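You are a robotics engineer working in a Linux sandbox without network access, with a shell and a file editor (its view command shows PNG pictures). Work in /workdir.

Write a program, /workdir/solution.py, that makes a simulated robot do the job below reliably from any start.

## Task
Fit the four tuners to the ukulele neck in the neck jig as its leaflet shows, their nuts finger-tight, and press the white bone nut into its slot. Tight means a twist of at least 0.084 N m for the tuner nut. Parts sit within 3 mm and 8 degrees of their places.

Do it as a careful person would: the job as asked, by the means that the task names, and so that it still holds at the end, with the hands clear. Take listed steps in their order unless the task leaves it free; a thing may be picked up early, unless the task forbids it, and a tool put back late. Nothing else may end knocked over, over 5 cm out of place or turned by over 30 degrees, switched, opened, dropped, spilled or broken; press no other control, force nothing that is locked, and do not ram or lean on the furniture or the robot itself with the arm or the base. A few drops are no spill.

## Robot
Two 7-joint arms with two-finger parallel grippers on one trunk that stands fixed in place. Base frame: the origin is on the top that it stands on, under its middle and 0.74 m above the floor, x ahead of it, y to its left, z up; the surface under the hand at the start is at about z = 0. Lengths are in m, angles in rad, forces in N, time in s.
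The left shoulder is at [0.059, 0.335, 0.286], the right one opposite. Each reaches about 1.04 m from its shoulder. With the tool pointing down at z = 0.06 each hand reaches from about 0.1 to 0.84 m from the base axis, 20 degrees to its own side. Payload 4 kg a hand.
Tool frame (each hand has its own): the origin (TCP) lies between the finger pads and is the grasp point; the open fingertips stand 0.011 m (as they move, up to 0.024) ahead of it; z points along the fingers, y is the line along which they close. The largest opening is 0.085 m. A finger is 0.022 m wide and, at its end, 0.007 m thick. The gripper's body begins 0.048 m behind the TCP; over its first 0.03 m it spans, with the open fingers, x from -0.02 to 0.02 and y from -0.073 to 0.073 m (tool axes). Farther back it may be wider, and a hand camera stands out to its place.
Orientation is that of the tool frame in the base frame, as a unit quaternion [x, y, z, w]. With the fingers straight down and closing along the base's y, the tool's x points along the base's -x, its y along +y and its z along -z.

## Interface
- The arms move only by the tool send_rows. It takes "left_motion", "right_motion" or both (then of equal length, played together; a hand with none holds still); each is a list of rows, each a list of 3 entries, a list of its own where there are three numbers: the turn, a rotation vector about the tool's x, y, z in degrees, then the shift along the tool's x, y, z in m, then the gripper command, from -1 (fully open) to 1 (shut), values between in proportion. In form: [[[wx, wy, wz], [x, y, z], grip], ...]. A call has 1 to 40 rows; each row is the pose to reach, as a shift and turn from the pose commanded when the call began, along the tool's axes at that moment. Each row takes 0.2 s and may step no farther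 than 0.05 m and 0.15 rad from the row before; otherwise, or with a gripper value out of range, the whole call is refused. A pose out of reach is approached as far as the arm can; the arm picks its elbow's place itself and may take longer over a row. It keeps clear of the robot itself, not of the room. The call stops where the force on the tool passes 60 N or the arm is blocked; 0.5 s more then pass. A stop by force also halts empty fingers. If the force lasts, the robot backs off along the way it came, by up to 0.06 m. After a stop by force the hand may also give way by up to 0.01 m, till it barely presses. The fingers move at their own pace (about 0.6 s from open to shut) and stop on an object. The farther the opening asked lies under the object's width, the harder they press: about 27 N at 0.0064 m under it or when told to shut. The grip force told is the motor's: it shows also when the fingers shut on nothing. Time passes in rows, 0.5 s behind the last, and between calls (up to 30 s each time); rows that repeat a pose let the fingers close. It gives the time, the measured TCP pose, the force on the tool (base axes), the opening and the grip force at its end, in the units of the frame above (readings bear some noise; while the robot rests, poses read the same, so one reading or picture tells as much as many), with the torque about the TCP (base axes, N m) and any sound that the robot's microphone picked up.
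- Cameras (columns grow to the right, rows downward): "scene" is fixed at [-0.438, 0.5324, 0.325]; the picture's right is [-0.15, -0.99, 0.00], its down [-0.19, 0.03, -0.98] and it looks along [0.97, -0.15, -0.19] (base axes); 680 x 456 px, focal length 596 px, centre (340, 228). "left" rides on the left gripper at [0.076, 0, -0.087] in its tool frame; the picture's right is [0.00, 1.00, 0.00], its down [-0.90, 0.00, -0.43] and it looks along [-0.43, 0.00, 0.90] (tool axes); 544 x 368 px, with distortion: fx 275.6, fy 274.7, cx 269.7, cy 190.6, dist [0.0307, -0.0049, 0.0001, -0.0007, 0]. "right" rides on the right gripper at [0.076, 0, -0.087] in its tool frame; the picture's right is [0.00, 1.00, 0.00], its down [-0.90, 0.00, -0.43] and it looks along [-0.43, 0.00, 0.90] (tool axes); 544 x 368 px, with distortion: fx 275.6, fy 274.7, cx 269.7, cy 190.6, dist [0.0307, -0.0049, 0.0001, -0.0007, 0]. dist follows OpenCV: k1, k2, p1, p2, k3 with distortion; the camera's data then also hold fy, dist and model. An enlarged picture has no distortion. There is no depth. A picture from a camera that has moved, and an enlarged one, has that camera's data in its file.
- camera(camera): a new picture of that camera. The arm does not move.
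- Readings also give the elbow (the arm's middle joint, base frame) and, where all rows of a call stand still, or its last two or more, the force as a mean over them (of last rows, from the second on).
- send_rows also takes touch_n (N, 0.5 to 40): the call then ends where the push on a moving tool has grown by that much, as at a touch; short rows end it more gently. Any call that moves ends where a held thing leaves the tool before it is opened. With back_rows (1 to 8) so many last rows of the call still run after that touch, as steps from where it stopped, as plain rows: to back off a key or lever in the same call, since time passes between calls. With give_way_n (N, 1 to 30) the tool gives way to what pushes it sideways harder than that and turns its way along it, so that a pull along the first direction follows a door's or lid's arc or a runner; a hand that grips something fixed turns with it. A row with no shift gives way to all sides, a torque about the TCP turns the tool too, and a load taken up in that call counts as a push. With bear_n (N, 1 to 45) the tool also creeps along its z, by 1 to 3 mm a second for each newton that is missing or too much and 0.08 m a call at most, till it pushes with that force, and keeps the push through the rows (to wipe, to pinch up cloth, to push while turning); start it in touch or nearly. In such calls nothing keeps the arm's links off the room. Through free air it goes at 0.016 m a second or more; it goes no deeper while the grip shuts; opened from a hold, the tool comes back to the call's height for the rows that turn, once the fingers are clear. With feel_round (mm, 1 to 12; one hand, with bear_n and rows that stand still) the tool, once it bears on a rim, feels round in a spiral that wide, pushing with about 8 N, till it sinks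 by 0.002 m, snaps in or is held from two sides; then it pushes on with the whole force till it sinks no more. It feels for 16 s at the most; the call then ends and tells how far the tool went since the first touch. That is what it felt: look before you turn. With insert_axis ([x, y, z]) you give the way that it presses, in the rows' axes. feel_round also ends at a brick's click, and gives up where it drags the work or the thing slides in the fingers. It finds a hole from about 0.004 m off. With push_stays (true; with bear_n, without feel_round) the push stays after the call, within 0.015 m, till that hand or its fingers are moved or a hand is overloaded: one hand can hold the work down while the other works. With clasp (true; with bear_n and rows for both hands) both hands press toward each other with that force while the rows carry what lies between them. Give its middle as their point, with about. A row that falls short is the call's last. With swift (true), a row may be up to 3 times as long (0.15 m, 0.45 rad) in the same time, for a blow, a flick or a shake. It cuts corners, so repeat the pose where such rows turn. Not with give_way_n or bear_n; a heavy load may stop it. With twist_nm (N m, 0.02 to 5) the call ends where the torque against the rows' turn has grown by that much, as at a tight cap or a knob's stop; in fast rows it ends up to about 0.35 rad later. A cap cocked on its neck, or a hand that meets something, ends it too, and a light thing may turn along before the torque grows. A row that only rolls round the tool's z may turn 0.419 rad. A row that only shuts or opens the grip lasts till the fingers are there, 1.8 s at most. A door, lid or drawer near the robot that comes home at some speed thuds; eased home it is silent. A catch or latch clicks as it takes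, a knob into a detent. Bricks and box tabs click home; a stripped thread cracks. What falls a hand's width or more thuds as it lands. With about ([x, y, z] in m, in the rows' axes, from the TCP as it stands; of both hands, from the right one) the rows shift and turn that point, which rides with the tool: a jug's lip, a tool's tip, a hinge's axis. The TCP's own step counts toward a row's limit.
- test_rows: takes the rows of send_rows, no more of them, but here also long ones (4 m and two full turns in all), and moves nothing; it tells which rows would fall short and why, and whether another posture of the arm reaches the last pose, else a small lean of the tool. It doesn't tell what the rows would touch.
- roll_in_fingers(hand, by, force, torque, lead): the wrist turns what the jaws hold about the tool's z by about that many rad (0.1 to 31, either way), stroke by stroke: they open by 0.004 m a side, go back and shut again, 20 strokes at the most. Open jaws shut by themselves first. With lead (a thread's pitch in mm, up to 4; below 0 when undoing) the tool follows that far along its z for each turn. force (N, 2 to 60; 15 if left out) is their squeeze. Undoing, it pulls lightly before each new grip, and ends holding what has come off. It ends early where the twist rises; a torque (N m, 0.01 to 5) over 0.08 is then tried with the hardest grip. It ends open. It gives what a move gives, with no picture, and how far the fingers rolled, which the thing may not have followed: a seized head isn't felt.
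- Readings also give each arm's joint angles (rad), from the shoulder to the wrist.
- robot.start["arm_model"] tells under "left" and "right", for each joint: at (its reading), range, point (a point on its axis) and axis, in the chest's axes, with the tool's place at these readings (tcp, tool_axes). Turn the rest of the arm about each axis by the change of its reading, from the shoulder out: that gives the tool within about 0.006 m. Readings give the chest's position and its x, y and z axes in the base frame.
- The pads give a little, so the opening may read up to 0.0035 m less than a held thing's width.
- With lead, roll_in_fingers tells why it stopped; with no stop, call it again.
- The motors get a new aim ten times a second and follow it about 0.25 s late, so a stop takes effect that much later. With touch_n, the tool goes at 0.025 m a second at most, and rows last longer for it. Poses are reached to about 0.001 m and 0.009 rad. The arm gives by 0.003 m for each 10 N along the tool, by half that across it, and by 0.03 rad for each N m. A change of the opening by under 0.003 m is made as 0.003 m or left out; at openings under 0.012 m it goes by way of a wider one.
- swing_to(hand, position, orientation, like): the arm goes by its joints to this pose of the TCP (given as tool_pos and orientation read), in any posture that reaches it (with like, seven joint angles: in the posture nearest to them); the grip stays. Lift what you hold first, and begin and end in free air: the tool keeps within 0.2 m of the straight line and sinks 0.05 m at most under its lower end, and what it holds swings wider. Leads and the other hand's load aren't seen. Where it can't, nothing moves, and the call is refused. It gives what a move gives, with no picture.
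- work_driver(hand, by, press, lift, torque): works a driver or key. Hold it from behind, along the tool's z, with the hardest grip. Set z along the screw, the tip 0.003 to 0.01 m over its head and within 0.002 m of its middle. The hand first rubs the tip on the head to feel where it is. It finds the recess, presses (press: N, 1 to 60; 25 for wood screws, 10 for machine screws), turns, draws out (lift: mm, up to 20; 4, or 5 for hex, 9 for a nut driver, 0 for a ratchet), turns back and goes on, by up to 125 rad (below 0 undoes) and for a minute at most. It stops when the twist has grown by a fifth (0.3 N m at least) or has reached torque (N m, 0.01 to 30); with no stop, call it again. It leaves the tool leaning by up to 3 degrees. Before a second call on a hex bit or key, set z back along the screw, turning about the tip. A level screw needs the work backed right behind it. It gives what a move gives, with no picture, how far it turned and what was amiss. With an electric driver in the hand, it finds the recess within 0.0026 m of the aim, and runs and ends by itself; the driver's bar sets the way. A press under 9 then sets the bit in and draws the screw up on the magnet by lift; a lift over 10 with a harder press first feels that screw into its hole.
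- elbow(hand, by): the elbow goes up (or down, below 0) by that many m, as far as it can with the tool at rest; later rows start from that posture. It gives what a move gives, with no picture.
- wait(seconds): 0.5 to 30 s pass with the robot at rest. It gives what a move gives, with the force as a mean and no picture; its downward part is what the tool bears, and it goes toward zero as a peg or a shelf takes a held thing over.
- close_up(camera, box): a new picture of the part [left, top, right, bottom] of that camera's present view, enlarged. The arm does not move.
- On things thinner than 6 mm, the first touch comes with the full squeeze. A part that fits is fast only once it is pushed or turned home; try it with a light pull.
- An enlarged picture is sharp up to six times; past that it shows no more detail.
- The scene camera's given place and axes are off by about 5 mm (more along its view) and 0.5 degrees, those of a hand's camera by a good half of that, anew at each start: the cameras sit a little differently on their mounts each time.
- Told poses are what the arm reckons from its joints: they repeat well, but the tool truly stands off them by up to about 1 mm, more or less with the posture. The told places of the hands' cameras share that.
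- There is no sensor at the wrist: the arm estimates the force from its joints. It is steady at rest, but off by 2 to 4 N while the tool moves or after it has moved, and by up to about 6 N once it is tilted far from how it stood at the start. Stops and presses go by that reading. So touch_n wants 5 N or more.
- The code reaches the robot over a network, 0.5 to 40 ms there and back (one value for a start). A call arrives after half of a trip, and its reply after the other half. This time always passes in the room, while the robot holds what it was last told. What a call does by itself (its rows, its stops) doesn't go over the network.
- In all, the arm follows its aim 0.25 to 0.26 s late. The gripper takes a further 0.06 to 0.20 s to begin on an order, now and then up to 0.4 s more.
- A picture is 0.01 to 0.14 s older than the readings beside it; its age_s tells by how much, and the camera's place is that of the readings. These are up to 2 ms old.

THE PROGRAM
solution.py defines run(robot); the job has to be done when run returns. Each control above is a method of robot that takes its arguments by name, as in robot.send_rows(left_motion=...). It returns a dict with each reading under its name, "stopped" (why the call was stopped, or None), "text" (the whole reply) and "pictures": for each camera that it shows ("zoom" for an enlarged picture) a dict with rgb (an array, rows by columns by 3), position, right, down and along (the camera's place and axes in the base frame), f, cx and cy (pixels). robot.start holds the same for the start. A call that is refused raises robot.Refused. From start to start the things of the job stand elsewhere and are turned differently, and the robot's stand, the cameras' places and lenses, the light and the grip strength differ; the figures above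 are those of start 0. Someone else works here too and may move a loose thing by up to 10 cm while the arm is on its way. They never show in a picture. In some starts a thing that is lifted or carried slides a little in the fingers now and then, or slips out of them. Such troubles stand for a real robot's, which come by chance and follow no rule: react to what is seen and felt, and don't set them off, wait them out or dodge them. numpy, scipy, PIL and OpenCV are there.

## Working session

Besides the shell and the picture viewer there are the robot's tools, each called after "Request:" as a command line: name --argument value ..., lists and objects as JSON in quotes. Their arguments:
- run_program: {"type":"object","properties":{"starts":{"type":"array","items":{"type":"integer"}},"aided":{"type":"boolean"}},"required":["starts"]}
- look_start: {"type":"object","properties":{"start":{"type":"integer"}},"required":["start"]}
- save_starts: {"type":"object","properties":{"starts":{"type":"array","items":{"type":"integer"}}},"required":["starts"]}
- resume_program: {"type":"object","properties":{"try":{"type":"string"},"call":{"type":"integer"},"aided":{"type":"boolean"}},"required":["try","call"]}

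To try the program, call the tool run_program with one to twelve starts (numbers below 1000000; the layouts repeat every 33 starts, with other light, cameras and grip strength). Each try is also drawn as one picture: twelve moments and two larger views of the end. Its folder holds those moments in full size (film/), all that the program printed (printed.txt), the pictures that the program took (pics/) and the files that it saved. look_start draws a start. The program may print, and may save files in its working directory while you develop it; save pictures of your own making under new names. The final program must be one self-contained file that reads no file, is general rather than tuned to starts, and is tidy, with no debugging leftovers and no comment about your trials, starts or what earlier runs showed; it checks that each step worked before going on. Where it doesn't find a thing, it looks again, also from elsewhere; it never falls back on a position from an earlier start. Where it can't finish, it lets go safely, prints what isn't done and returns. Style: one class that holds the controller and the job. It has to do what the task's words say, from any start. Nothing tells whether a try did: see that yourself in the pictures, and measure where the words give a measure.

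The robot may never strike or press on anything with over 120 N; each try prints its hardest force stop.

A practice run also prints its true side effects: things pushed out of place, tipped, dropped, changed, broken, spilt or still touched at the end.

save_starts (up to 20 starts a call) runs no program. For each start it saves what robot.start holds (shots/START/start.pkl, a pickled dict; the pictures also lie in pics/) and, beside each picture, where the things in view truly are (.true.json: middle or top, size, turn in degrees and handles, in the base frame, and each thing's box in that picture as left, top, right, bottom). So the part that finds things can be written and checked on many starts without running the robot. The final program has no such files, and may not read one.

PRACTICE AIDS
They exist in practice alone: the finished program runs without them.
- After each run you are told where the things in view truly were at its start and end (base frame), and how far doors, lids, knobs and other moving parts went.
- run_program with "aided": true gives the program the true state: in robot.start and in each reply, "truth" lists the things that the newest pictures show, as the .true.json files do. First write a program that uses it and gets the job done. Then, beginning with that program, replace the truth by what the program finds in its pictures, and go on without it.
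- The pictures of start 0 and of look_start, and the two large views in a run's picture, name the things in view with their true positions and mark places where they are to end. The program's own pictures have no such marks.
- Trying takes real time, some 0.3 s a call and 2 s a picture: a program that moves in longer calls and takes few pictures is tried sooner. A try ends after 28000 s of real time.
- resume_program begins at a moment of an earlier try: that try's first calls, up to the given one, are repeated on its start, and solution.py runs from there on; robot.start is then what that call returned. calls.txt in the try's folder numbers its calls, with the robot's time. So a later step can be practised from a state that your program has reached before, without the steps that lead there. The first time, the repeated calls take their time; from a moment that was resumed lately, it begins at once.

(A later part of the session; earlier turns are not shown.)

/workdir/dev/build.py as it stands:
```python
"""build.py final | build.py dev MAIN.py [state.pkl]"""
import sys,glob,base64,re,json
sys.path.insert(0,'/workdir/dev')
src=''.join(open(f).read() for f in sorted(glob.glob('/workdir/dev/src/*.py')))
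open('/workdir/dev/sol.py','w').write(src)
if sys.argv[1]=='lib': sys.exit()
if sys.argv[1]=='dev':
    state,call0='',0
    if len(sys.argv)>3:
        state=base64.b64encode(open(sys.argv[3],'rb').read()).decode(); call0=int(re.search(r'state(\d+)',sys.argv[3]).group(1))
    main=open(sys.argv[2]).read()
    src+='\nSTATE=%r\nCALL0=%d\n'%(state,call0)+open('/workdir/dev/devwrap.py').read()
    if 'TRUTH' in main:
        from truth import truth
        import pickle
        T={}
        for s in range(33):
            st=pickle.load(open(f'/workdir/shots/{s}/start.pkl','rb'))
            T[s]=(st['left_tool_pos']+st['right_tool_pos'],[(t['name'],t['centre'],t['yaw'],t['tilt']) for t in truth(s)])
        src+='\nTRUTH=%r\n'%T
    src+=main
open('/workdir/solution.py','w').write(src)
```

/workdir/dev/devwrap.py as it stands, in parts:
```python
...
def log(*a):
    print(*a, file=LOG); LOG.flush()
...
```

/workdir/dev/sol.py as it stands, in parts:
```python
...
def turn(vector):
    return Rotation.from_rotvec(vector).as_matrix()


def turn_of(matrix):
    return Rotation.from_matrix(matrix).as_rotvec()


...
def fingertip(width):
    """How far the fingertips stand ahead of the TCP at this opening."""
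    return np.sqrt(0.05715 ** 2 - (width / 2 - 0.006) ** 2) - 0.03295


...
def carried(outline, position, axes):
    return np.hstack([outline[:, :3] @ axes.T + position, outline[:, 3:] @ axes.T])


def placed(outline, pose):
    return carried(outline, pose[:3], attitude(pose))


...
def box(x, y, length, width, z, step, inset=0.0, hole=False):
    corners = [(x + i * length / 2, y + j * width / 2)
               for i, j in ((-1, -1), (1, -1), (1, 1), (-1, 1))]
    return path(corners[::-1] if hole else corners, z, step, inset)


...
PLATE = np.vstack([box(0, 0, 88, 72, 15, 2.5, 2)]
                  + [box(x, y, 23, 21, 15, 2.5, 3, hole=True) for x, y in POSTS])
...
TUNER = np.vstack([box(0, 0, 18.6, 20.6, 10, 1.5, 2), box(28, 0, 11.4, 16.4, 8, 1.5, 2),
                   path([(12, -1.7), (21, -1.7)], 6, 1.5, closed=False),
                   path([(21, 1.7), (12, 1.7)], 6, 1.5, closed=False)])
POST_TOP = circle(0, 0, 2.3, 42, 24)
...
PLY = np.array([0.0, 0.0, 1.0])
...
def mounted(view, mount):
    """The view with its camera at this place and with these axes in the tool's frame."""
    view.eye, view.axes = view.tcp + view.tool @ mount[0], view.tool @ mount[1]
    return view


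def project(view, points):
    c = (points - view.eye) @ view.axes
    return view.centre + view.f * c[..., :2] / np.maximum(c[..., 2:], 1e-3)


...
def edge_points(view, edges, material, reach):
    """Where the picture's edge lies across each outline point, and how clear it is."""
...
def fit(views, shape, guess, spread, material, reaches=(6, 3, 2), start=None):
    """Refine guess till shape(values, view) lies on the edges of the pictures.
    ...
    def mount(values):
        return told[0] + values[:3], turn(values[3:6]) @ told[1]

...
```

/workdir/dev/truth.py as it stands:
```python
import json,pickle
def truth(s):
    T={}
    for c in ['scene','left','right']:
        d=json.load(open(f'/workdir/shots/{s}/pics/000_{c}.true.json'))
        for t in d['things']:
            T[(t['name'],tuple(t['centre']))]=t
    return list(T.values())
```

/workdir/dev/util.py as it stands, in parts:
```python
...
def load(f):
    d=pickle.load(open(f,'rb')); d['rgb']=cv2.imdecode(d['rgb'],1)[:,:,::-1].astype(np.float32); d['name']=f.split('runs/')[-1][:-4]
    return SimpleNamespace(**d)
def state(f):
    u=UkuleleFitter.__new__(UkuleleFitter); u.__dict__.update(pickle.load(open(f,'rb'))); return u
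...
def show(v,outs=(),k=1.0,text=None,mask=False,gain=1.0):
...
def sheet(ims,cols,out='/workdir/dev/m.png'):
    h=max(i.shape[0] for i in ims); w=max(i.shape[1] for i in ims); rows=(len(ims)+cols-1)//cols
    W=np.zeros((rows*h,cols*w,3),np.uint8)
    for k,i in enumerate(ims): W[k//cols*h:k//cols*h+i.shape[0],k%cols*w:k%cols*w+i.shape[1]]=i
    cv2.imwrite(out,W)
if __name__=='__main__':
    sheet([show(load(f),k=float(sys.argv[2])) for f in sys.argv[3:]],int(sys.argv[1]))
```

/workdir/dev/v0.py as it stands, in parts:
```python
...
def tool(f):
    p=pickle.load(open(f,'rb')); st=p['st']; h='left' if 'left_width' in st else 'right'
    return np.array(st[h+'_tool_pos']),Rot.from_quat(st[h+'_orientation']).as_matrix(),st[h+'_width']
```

```bash
cd /workdir; cat > dev/t1.py <<'EOF'
from util import *
ims=[]
for run in ('009_start28','009_start6'):
    fs=sorted(glob.glob(f'/workdir/runs/{run}/v*_fit_tuner.pkl'))
    u=state(sorted(glob.glob(f'/workdir/runs/{run}/state*'))[-1])
    L=[l for l in open(f'/workdir/runs/{run}/log.txt') if l.startswith('held')]
    for f,l in list(zip(fs[0::2],L))[:2]:
        v=load(f)
        a=[np.array(s.split(),float) for s in re.findall(r'\[([^\]]*)\]',l)]
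        off,ax=a[0],turn(a[1]); jig=u.jig_for['left']+a[2]
        full=np.vstack([TUNER,POST_TOP,box(0,0,20,22,0,1.5,2)])
        E=carried(full,v.tcp+v.tool@off,v.tool@ax)
        im=show(v,[E,placed(PLATE,jig)],k=3,gain=1.3)
        c=project(v,E[:,:3].mean(0))*3
        x0=int(c[0]-270); y0=int(max(0,c[1]-450))
        ims.append(im[y0:y0+800,x0:x0+540])
sheet(ims,4)
EOF
cd dev; python3 t1.py
```

```text
(no output)
```

View /workdir/dev/m.png

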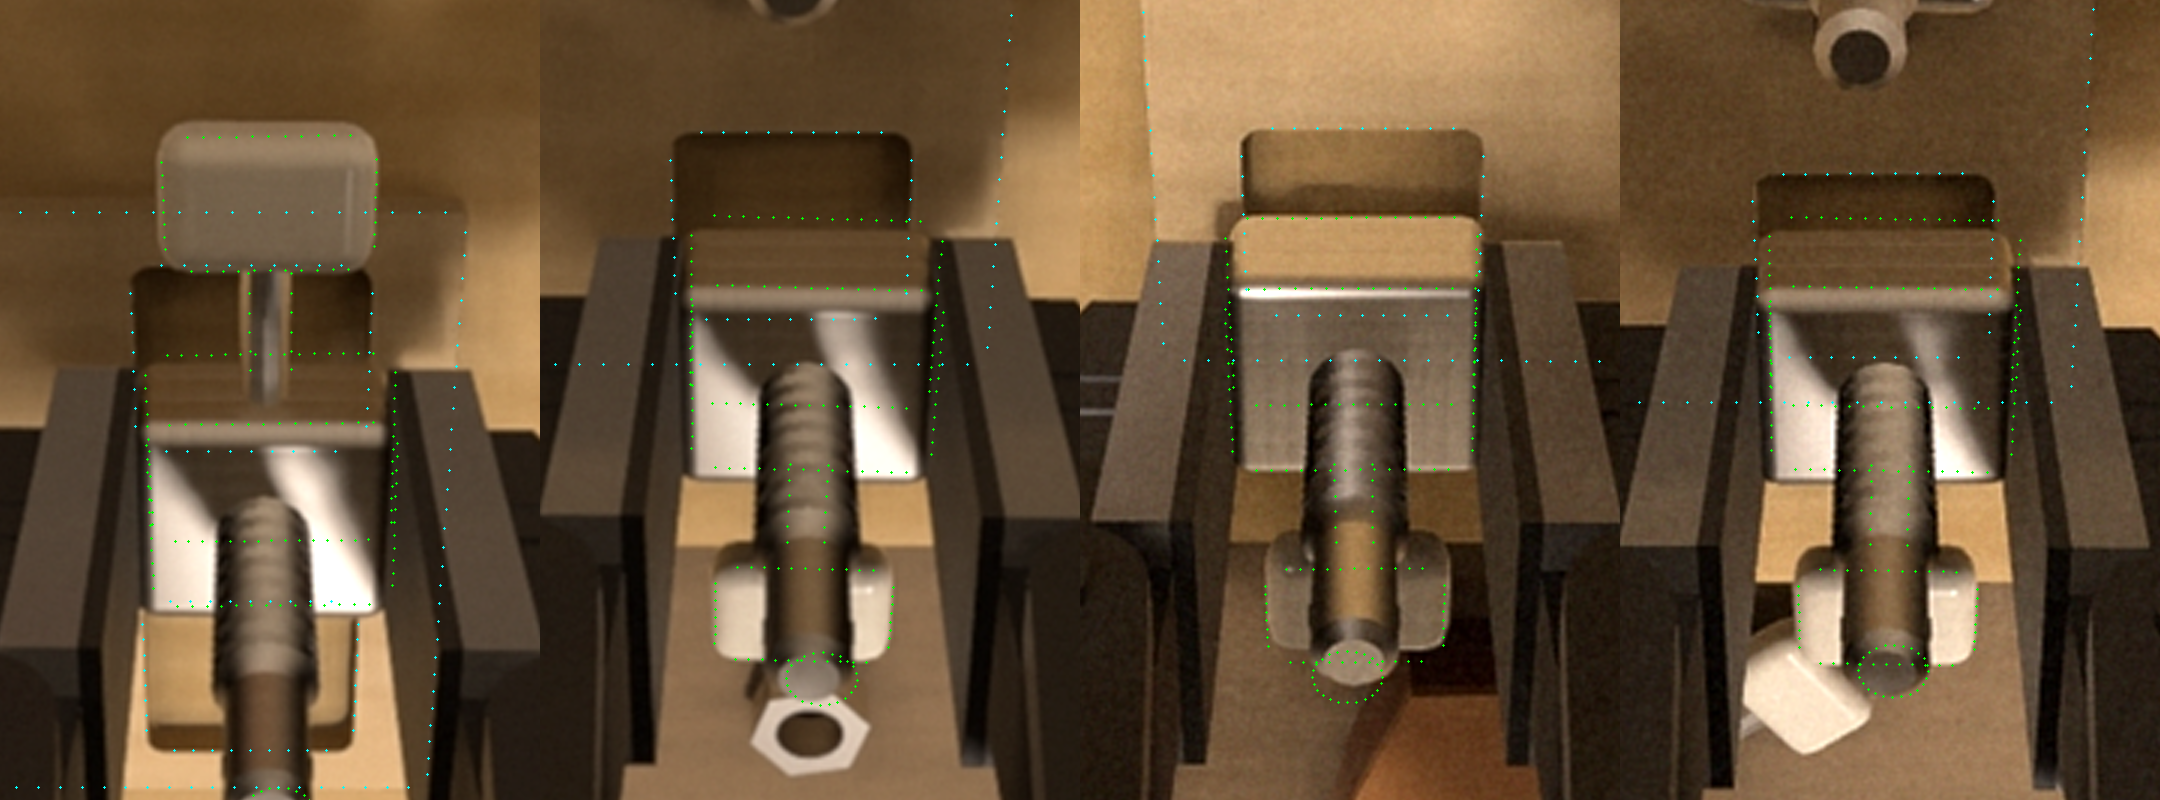

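```bash
cd /workdir; cat > dev/t2.py <<'EOF'
from util import *
ims=[]
for run in ('009_start28','009_start6'):
    fs=sorted(glob.glob(f'/workdir/runs/{run}/v*_calibrate.pkl'))
    u=state(sorted(glob.glob(f'/workdir/runs/{run}/state*'))[-1])
    v=mounted(load(fs[1]),u.mount['left'])
    w=v.width/2; t=fingertip(v.width)
    P=[]
    for s in (-1,1):
        for y in (w,w+0.0075):
            for z in np.linspace(t-0.0375,t,20): P.append([0.011,s*y,z])
        for x in np.linspace(-0.011,0.011,10): P.append([x,s*w,t])
    P=np.array(P)@v.tool.T+v.tcp
    ims.append(show(v,[P],k=2,gain=1.3))
sheet(ims,1)
EOF
cd dev; python3 t2.py
```

```text
(no output)
```

View /workdir/dev/m.png

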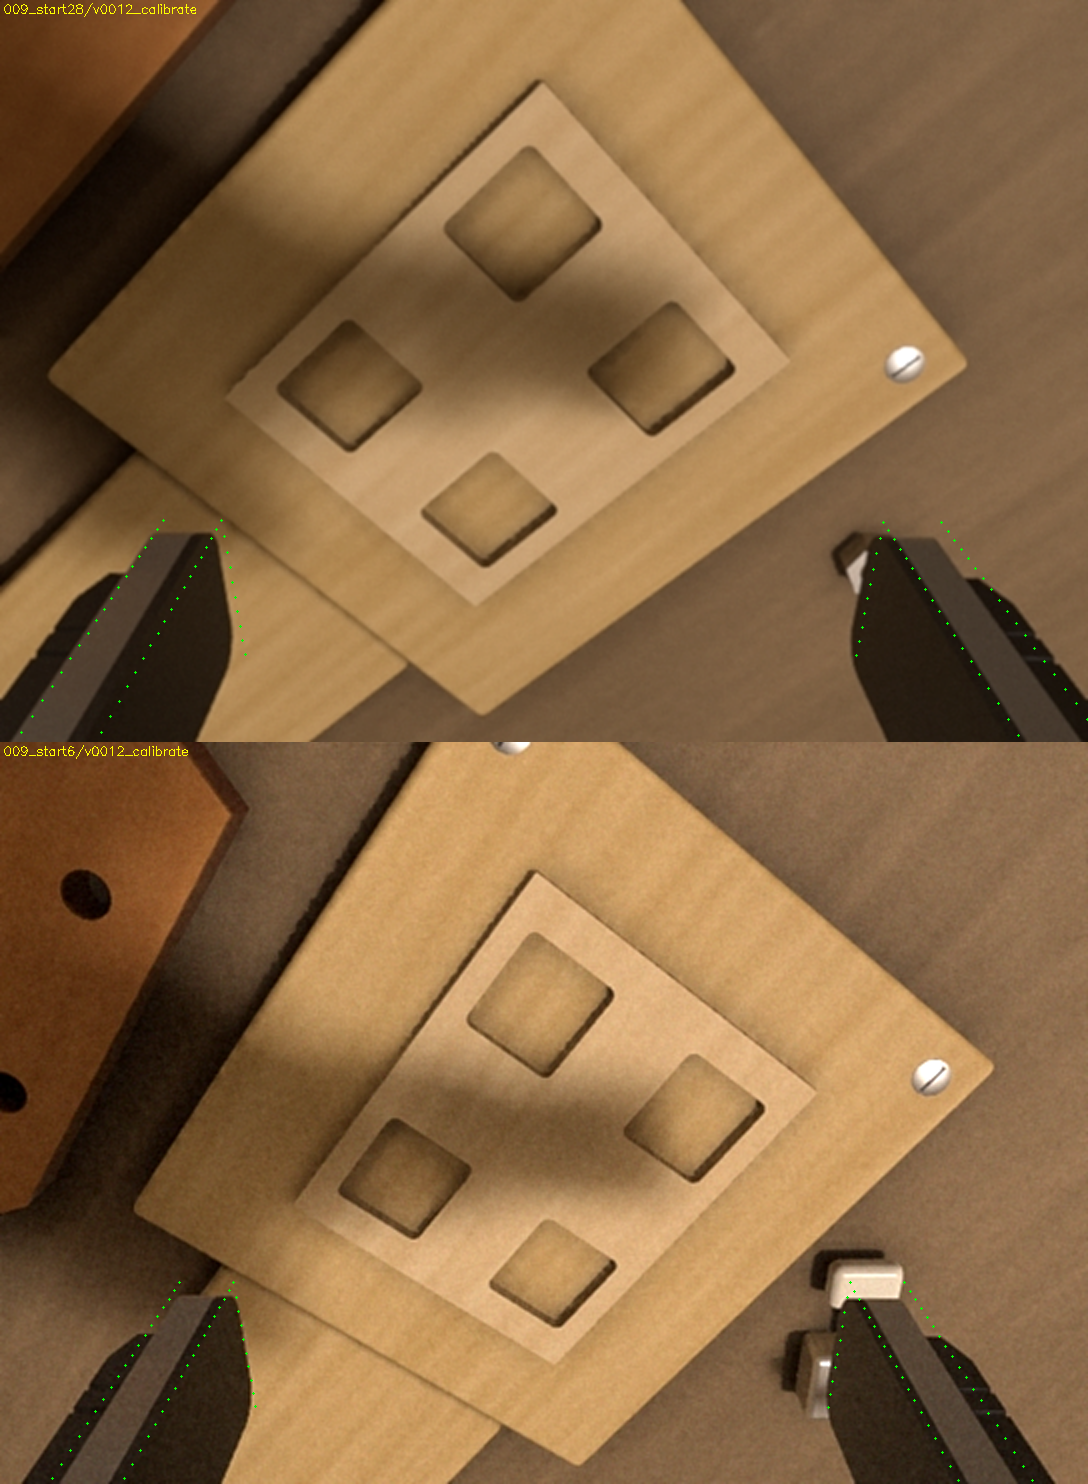

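```bash
cd /workdir; cat > dev/t3.py <<'EOF'
from util import *
def finger_outline(width, dz=0., dx=0., dy=0., y0=0., roll=0.):
    w=width/2+dy; t=fingertip(width)+dz; xn=0.011+dx; xf=-0.011-dx
    rows=[]
    for s in (-1,1):
        def seg(a,b,n):
            a=np.array(a)*[1,s,1]; b=np.array(b)*[1,s,1]; d=(b-a)/np.linalg.norm(b-a)*s
            for k in np.linspace(0,1,n): rows.append([*(a+k*(b-a)),*d])
        seg([xn,w+0.0055,t],[xn,w+0.001,t],6)
        seg([xn-0.002,w,t],[xf+0.005,w,t],10)
        seg([xf,w,t-0.005],[xf,w,t-0.02],10)
        seg([xn,w+0.007-dy,t-0.005],[xn,w+0.007-dy,t-0.001],4)
    R=np.array(rows); R[:,3:]*=SIGN
    return carried(R,np.array([0,y0,0]),turn([0,0,roll]))
SIGN=1
def fm(views,told,jig0,spreadF,nf=1):
    def mount(values): return told[0]+values[:3],turn(values[3:6])@told[1]
    def jig(values): return np.array([values[6],values[7],0.,values[8]])
    def shape(values,view):
        offset,axes=mount(values)
        back=view.axes@(view.tool@axes).T
        edges=np.vstack([placed(PLATE,jig(values)),carried(finger_outline(view.width,*values[9:]),view.tcp,view.tool)])
        return np.hstack([(edges[:,:3]-view.tcp-view.tool@offset)@back.T+view.eye,edges[:,3:]@back.T])
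    guess=np.r_[np.zeros(6),jig0[[0,1,3]],-0.002,0,0,0,0]
    spread=np.r_[[0.004]*3,[0.008]*3,0.02,0.02,0.1,spreadF]
    start=guess.copy(); start[:3]=M[0]-told[0]; start[3:6]=turn_of(M[1]@told[1].T)
    values,share=fit(views,shape,guess,spread,PLY,(8,5,3,2),start)
    res=[];resf=[]
    for v in views:
        E=shape(values,v); at,out,clear=edge_points(v,E,PLY,2); m=np.sum((project(v,E[:,:3])-at)*out,1)
        n=len(PLATE); res+=list(m[:n][clear[:n]>0.5]); resf+=list(m[n:][clear[n:]>0.5])
    return values,share,np.sqrt(np.mean(np.square(res))),np.sqrt(np.mean(np.square(resf))),len(resf),shape
if __name__=='__main__':
  for run in sorted(glob.glob('/workdir/runs/00[89]_*')):
    st=sorted(glob.glob(run+'/state*'))
    if not st: continue
    u=state(st[-1])
    for hand in u.jig_for:
        views=[v for v in map(load,sorted(glob.glob(run+'/v*_calibrate.pkl'))) if v.hand==hand]
        M=u.mount[hand]
        for SIGN in (1,):
          for sp in ([0.002,0.001,0.001,0.002,0.02],[0.002,0.001,0.001,1e-6,1e-6]):
            val,share,r,rf,n,shape=fm(views,u.told_mount[hand],u.jig_for[hand],sp)
            print(run[-11:],hand,len(views),'mount',np.round(val[:6]*1000,1),'fing',np.round(val[9:]*1000,2),'share %.2f rms %.3f fing %.2f n %d'%(share,r,rf,n),'jig',np.round((val[6:9]-u.jig_for[hand][[0,1,3]])*1000,1))
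  sheet([show(v,[shape(val,v)],k=2) for v in views[:2]],1)
EOF
cd dev; python3 t3.py
```

```text
/008_start1 left 3 mount [-2.3  0.9 -1.   2.8 -5.   2.1] fing [ -2.81  -0.5   -0.96   0.69 -17.41] share 0.91 rms 0.214 fing 0.61 n 66 jig [-0.  -0.  -2.8]
/008_start1 left 3 mount [-2.3  0.7 -1.  -4.8 -5.  16.6] fing [-2.79 -0.59 -1.18  0.   -0.  ] share 0.91 rms 0.264 fing 0.96 n 68 jig [  0.   -0.1 -18.7]
/008_start1 right 3 mount [ 4.6  0.2 -4.5  0.6  3.   4.8] fing [ -0.85   0.38   0.66  -1.12 -32.91] share 0.90 rms 0.382 fing 1.15 n 27 jig [-0.   0.  -5.1]
/008_start1 right 3 mount [ 4.7 -0.3 -4.5 -0.4  2.7  0.5] fing [-2.65  0.05  0.46  0.   -0.  ] share 0.91 rms 0.384 fing 0.82 n 21 jig [ 0.   0.  -0.9]
008_start10 left 3 mount [ 1.9  2.5 -0.5 -3.9 -1.4 -0.4] fing [-1.01 -0.18 -0.07 -0.27 -2.49] share 0.95 rms 0.212 fing 0.86 n 21 jig [ 0.  -0.  -0.4]
008_start10 left 3 mount [ 1.9  2.5 -0.5 -3.9 -1.4 -0.3] fing [-0.82 -0.2  -0.27 -0.   -0.  ] share 0.95 rms 0.212 fing 0.85 n 21 jig [ 0.  -0.  -0.4]
008_start14 left 3 mount [ 1.3  1.9  0.4  1.3  0.5 -0.1] fing [-2.08 -0.69 -0.26 -1.02  3.75] share 0.94 rms 0.309 fing 0.99 n 12 jig [-0.  -0.   0.6]
008_start14 left 3 mount [ 1.3  1.9  0.4  1.6  0.4 -0.9] fing [-1.47 -1.18 -1.   -0.    0.  ] share 0.91 rms 0.309 fing 1.09 n 12 jig [-0.  -0.   1.5]
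008_start14 right 3 mount [ 2.3  0.  -2.3 -0.5  3.2  0.3] fing [ 0.88 -0.7  -0.75  0.2  -1.25] share 0.93 rms 0.157 fing 0.47 n 54 jig [ 0.  -0.  -0.2]
008_start14 right 3 mount [ 2.4 -0.4 -2.3 -3.5  3.   0.4] fing [ 0.9  -0.68 -0.74  0.    0.  ] share 0.93 rms 0.167 fing 0.49 n 55 jig [ 0.   0.  -0.9]
008_start23 left 3 mount [-1.5 -1.2  2.8  1.8 -3.9 -3.1] fing [-2.75  0.75 -0.47  0.38  8.72] share 0.91 rms 0.289 fing 0.60 n 25 jig [-0.   0.   1.4]
008_start23 left 3 mount [ -1.6  -2.3   2.8  -0.6  -3.7 -12. ] fing [-2.97  0.9  -0.72  0.    0.  ] share 0.89 rms 0.291 fing 0.89 n 33 jig [-0.   0.1  9.9]
008_start24 left 3 mount [ 2.  -3.5 -2.6 -1.4 -3.2 -0.8] fing [-0.16 -0.65 -0.16  0.66  6.61] share 0.94 rms 0.185 fing 0.37 n 40 jig [0. 0. 1.]
008_start24 left 3 mount [ 2.  -3.6 -2.6 -1.5 -3.2 -1.5] fing [ 0.29 -0.68 -0.66  0.    0.  ] share 0.94 rms 0.185 fing 0.32 n 41 jig [0.  0.  1.7]
008_start24 right 3 mount [ 3.3  2.1 -6.4  2.6 -3.  -1.1] fing [ 0.43 -0.79 -0.99  0.06  1.99] share 0.92 rms 0.117 fing 0.49 n 63 jig [0.  0.  0.3]
008_start24 right 3 mount [ 3.3  1.8 -6.4  1.7 -3.1 -3.2] fing [ 0.45 -0.8  -1.    0.    0.  ] share 0.92 rms 0.118 fing 0.42 n 64 jig [-0.   0.   2.3]
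008_start28 left 3 mount [-1.3 -0.9  0.2  4.6  0.   0.6] fing [-0.47 -0.75 -1.25 -1.06  0.47] share 0.91 rms 0.207 fing 0.66 n 26 jig [-0.   0.   0.1]
008_start28 left 3 mount [-1.3 -1.   0.2  4.5  0.1  0. ] fing [-0.55 -0.81 -0.22  0.    0.  ] share 0.95 rms 0.207 fing 0.26 n 9 jig [-0.   0.   0.6]
008_start28 right 3 mount [ 0.4  0.  -0.8 -4.1  3.2  0.7] fing [-0.29 -0.58 -0.77 -0.3  -3.46] share 0.92 rms 0.390 fing 0.19 n 28 jig [ 0.   0.  -0.6]
008_start28 right 3 mount [ 0.4  0.9 -0.8 -0.4  3.4  3.7] fing [-0.22 -0.53 -0.73 -0.   -0.  ] share 0.92 rms 0.385 fing 0.37 n 30 jig [-0.  0. -3.]
/008_start5 left 3 mount [2.  1.5 0.  0.8 1.1 0.3] fing [-0.04 -0.08  0.02  0.15 -6.5 ] share 0.91 rms 0.383 fing 0.86 n 12 jig [-0.  0. -1.]
/008_start5 left 3 mount [ 1.9  1.5 -0.   0.6  1.3  1.4] fing [ 0.39  0.06  0.33  0.   -0.  ] share 0.93 rms 0.383 fing 0.55 n 10 jig [-0.   0.  -2.2]
/008_start5 right 3 mount [ 0.6  1.5 -4.1 -1.9 -1.6  3.7] fing [ -1.56  -0.82  -0.32   1.02 -20.02] share 0.96 rms 0.153 fing 0.90 n 89 jig [-0.   0.  -3.3]
/008_start5 right 3 mount [ 0.5  1.5 -4.1 -1.7 -1.4  3.9] fing [-0.42 -1.2   1.14  0.   -0.  ] share 0.98 rms 0.153 fing 0.87 n 45 jig [-0.   0.  -3.5]
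/008_start9 left 3 mount [-2.8  2.8 -0.6  1.3  1.4  0.9] fing [-3.13  1.33 -1.66 -0.32 -9.29] share 0.92 rms 0.197 fing 0.81 n 53 jig [ 0.  -0.  -1.4]
/008_start9 left 3 mount [-2.8  1.7 -0.7 -1.8  1.7 -6.7] fing [-1.89  1.17 -1.81  0.    0.  ] share 0.89 rms 0.209 fing 0.80 n 63 jig [-0.   0.   5.6]
/008_start9 right 3 mount [-2.3  2.7  2.8  0.5 -2.5  0.2] fing [-0.6  -0.66  0.45 -1.09 -9.86] share 0.91 rms 0.254 fing 0.58 n 35 jig [ 0.  -0.  -1.5]
/008_start9 right 3 mount [-2.3  3.3  2.8  0.4 -2.8  8. ] fing [-2.29  0.56 -1.43 -0.   -0.  ] share 0.90 rms 0.254 fing 0.54 n 28 jig [ 0.  -0.  -9.3]
/009_start0 left 4 mount [-0.3 -1.1 -1.8 -9.8 -3.9 26.5] fing [-1.46 -1.62 -1.57 -0.12 40.46] share 0.82 rms 0.608 fing 0.90 n 56 jig [0.  0.  0.2]
/009_start0 left 4 mount [ -0.4  -1.2  -1.9 -10.5  -3.1  26.3] fing [ 1.51 -1.86 -0.32  0.    0.  ] share 0.81 rms 0.604 fing 0.69 n 44 jig [0.  0.  0.3]
009_start28 left 4 mount [-1.  -1.4  0.3  3.  -1.4 -0.2] fing [-0.77 -0.75 -0.5  -0.42  8.56] share 0.93 rms 0.185 fing 0.55 n 30 jig [0. 0. 0.]
009_start28 left 4 mount [-1.  -1.4  0.2  3.  -1.2 -0.2] fing [-0.19 -0.78  0.16 -0.    0.  ] share 0.95 rms 0.185 fing 0.20 n 12 jig [ 0. -0.  0.]
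/009_start6 left 4 mount [ 5.3  0.7 -6.5  6.7  2.7  4.9] fing [ 1.23  0.14 -0.3   0.04 -8.53] share 0.92 rms 0.312 fing 0.76 n 70 jig [-0.  0. -0.]
/009_start6 left 4 mount [ 5.3  0.7 -6.5  6.9  2.8  4.5] fing [ 1.21  0.85 -0.34  0.    0.  ] share 0.92 rms 0.312 fing 0.76 n 66 jig [-0.  -0.   0.4]
```

```bash
cd /workdir/dev; sed -i 's/for SIGN in (1,)/for SIGN in (-1,)/; s/if v.hand==hand\]/if v.hand==hand][:3]/' t3.py; python3 t3.py
```

```text
/008_start1 left 3 mount [-2.6  0.8 -1.2  3.4 -2.9 -0.4] fing [-1.85 -1.41 -1.    1.01 -2.03] share 0.96 rms 0.218 fing 0.51 n 129 jig [ 0.  -0.  -0.3]
/008_start1 left 3 mount [ -2.8  -2.4  -1.3 -12.7  -2.2  -7.6] fing [-1.82 -1.5  -1.1   0.    0.  ] share 0.97 rms 0.373 fing 0.65 n 137 jig [0.  0.  4.2]
/008_start1 right 3 mount [ 4.7 -0.2 -4.5  0.8  2.6 -0.8] fing [-1.41 -1.49 -0.75  0.85  3.71] share 0.97 rms 0.382 fing 0.32 n 102 jig [-0.  -0.   0.6]
/008_start1 right 3 mount [  4.5  -3.6  -4.6 -13.4   3.8 -13.6] fing [-1.57 -1.48 -0.75  0.    0.  ] share 0.97 rms 0.468 fing 0.41 n 101 jig [ 0.   0.  10.8]
008_start10 left 3 mount [ 1.9  2.5 -0.5 -4.1 -1.4 -0.5] fing [-0.08 -1.25 -0.15 -0.61 -1.75] share 0.99 rms 0.212 fing 0.35 n 60 jig [ 0.  -0.  -0.3]
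008_start10 left 3 mount [ 1.9  2.5 -0.5 -3.9 -1.4 -0.7] fing [ 0.08 -1.26 -0.69 -0.   -0.  ] share 0.99 rms 0.212 fing 0.35 n 60 jig [ 0.  0. -0.]
008_start14 left 3 mount [1.3 1.9 0.4 0.9 0.8 0.8] fing [ 0.1  -1.24  0.1   0.38 -1.58] share 0.99 rms 0.309 fing 0.11 n 47 jig [ 0.   0.  -0.3]
008_start14 left 3 mount [1.3 1.9 0.4 0.8 0.8 1.7] fing [ 0.13 -1.24  0.48  0.   -0.  ] share 0.99 rms 0.309 fing 0.11 n 47 jig [ 0.   0.  -1.3]
008_start14 right 3 mount [ 2.3  0.  -2.3 -0.6  3.2  0.5] fing [ 0.36 -1.3  -0.14  0.17 -2.5 ] share 1.00 rms 0.158 fing 0.24 n 102 jig [ 0.  -0.  -0.5]
008_start14 right 3 mount [ 2.4 -0.4 -2.3 -3.6  3.   1.1] fing [ 0.38 -1.3  -0.13  0.   -0.  ] share 1.00 rms 0.168 fing 0.25 n 102 jig [ 0.   0.  -1.6]
008_start23 left 3 mount [-1.7 -1.1  2.6  1.7 -2.7 -0.8] fing [ 0.18 -1.26  1.48  2.02 -4.31] share 0.99 rms 0.290 fing 0.18 n 66 jig [ 0. -0. -1.]
008_start23 left 3 mount [-1.6 -1.1  2.7  2.2 -3.5 -1.5] fing [-0.11 -1.25 -0.69 -0.   -0.  ] share 0.96 rms 0.289 fing 0.16 n 52 jig [-0.  -0.  -0.1]
008_start24 left 3 mount [ 2.  -3.5 -2.6 -1.4 -3.2 -0.5] fing [-0.68 -1.2  -0.03  0.14  4.88] share 0.98 rms 0.185 fing 0.27 n 71 jig [0.  0.  0.7]
008_start24 left 3 mount [ 2.  -3.6 -2.6 -1.4 -3.2 -1.8] fing [-0.43 -1.22 -0.08  0.    0.  ] share 0.98 rms 0.185 fing 0.27 n 72 jig [0. 0. 2.]
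008_start24 right 3 mount [ 3.3  2.1 -6.4  2.5 -3.  -1.1] fing [-0.14 -1.32 -0.46  0.04  1.78] share 0.99 rms 0.117 fing 0.24 n 106 jig [-0.   0.   0.3]
008_start24 right 3 mount [ 3.3  1.8 -6.4  1.9 -3.1 -3.1] fing [-0.14 -1.32 -0.46  0.    0.  ] share 0.99 rms 0.118 fing 0.24 n 106 jig [-0.   0.   2.2]
008_start28 left 3 mount [-1.3 -1.   0.2  4.4  0.   0.1] fing [-1.18 -1.42 -0.65 -1.04  3.31] share 0.99 rms 0.207 fing 0.12 n 87 jig [-0.   0.   0.5]
008_start28 left 3 mount [-1.3 -1.1  0.2  4.6  0.2 -2.4] fing [-1.18 -1.41  0.38 -0.    0.  ] share 0.99 rms 0.207 fing 0.10 n 45 jig [-0.   0.   3.1]
008_start28 right 3 mount [ 0.4  0.  -0.8 -4.1  3.2  0.7] fing [-1.02 -1.37 -0.65 -0.69 -3.52] share 0.97 rms 0.390 fing 0.19 n 72 jig [ 0.   0.  -0.6]
008_start28 right 3 mount [ 0.4  2.6 -0.9  6.9  3.7 10. ] fing [-1.02 -1.32 -0.57 -0.   -0.  ] share 0.97 rms 0.429 fing 0.34 n 72 jig [-0.  0. -8.]
/008_start5 left 3 mount [ 2.   1.4  0.   0.7  0.9 -0.3] fing [-0.63 -1.36  0.12  0.49 -3.1 ] share 0.96 rms 0.383 fing 0.30 n 39 jig [-0.   0.  -0.5]
/008_start5 left 3 mount [2.  1.5 0.  0.4 1.1 1.1] fing [-0.55 -1.37  0.63  0.   -0.  ] share 0.96 rms 0.383 fing 0.29 n 39 jig [-0. -0. -2.]
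/008_start5 right 3 mount [ 0.5  1.3 -4.1 -1.4 -1.5  0.9] fing [-0.69 -1.36  0.26  0.1  -2.36] share 0.97 rms 0.153 fing 0.62 n 67 jig [-0.   0.  -0.4]
/008_start5 right 3 mount [ 0.5  1.2 -4.1 -2.5 -1.6  1. ] fing [-0.57 -1.37  0.34  0.   -0.  ] share 0.97 rms 0.155 fing 0.57 n 66 jig [-0.   0.  -0.7]
/008_start9 left 3 mount [-2.9  2.7 -0.8  1.1  2.6 -0.7] fing [ 0.18 -1.11 -1.07  1.15  3.46] share 0.93 rms 0.199 fing 0.61 n 108 jig [-0.  -0.   0.1]
/008_start9 left 3 mount [-2.8  2.4 -0.7  1.6  1.5 -5.5] fing [ 0.46 -1.19  0.18  0.    0.  ] share 0.96 rms 0.197 fing 0.39 n 85 jig [-0.   0.   5.1]
/008_start9 right 3 mount [-2.3  2.7  2.8  0.7 -2.8 -1.1] fing [ 0.39 -1.37 -1.29  0.83 -0.91] share 0.92 rms 0.254 fing 0.62 n 85 jig [ 0.  -0.  -0.1]
/008_start9 right 3 mount [-2.4  2.4  2.7 -1.1 -1.6 -0.5] fing [ 0.15 -1.27 -0.62  0.   -0.  ] share 0.94 rms 0.258 fing 0.91 n 82 jig [ 0.  0. -1.]
/009_start0 left 3 mount [-1.2 -1.5 -2.9 -2.5  3.4  6.6] fing [  0.46  -1.75  -0.16  -0.06 -39.07] share 0.89 rms 0.578 fing 0.61 n 75 jig [-0.2 -0.1 21.9]
/009_start0 left 3 mount [-1.1 -1.3 -2.8  0.7  2.6  2.4] fing [-2.78 -1.57 -1.55 -0.   -0.  ] share 0.91 rms 0.575 fing 0.21 n 76 jig [-0.2 -0.2 26.5]
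009_start28 left 3 mount [-1.2 -1.2  0.1  3.6 -0.1  1.1] fing [-1.15 -1.38 -0.59 -1.23  4.83] share 0.99 rms 0.191 fing 0.14 n 85 jig [ 0.   0.  -1.3]
009_start28 left 3 mount [-1.3 -1.4  0.1  3.9  0.1 -1.7] fing [-1.08 -1.39  0.65 -0.    0.  ] share 1.00 rms 0.191 fing 0.09 n 45 jig [-0.   0.   1.6]
/009_start6 left 3 mount [ 5.3  0.4 -6.5  6.4  3.2  2.2] fing [-1.53 -1.49 -0.95 -0.41  0.73] share 0.98 rms 0.349 fing 0.33 n 101 jig [ 0.  -0.   2.7]
/009_start6 left 3 mount [ 5.3  1.8 -6.6 12.5  3.3  5.5] fing [-1.55 -1.47 -0.92 -0.   -0.  ] share 0.98 rms 0.349 fing 0.39 n 102 jig [ 0.  -0.   0.5]
```

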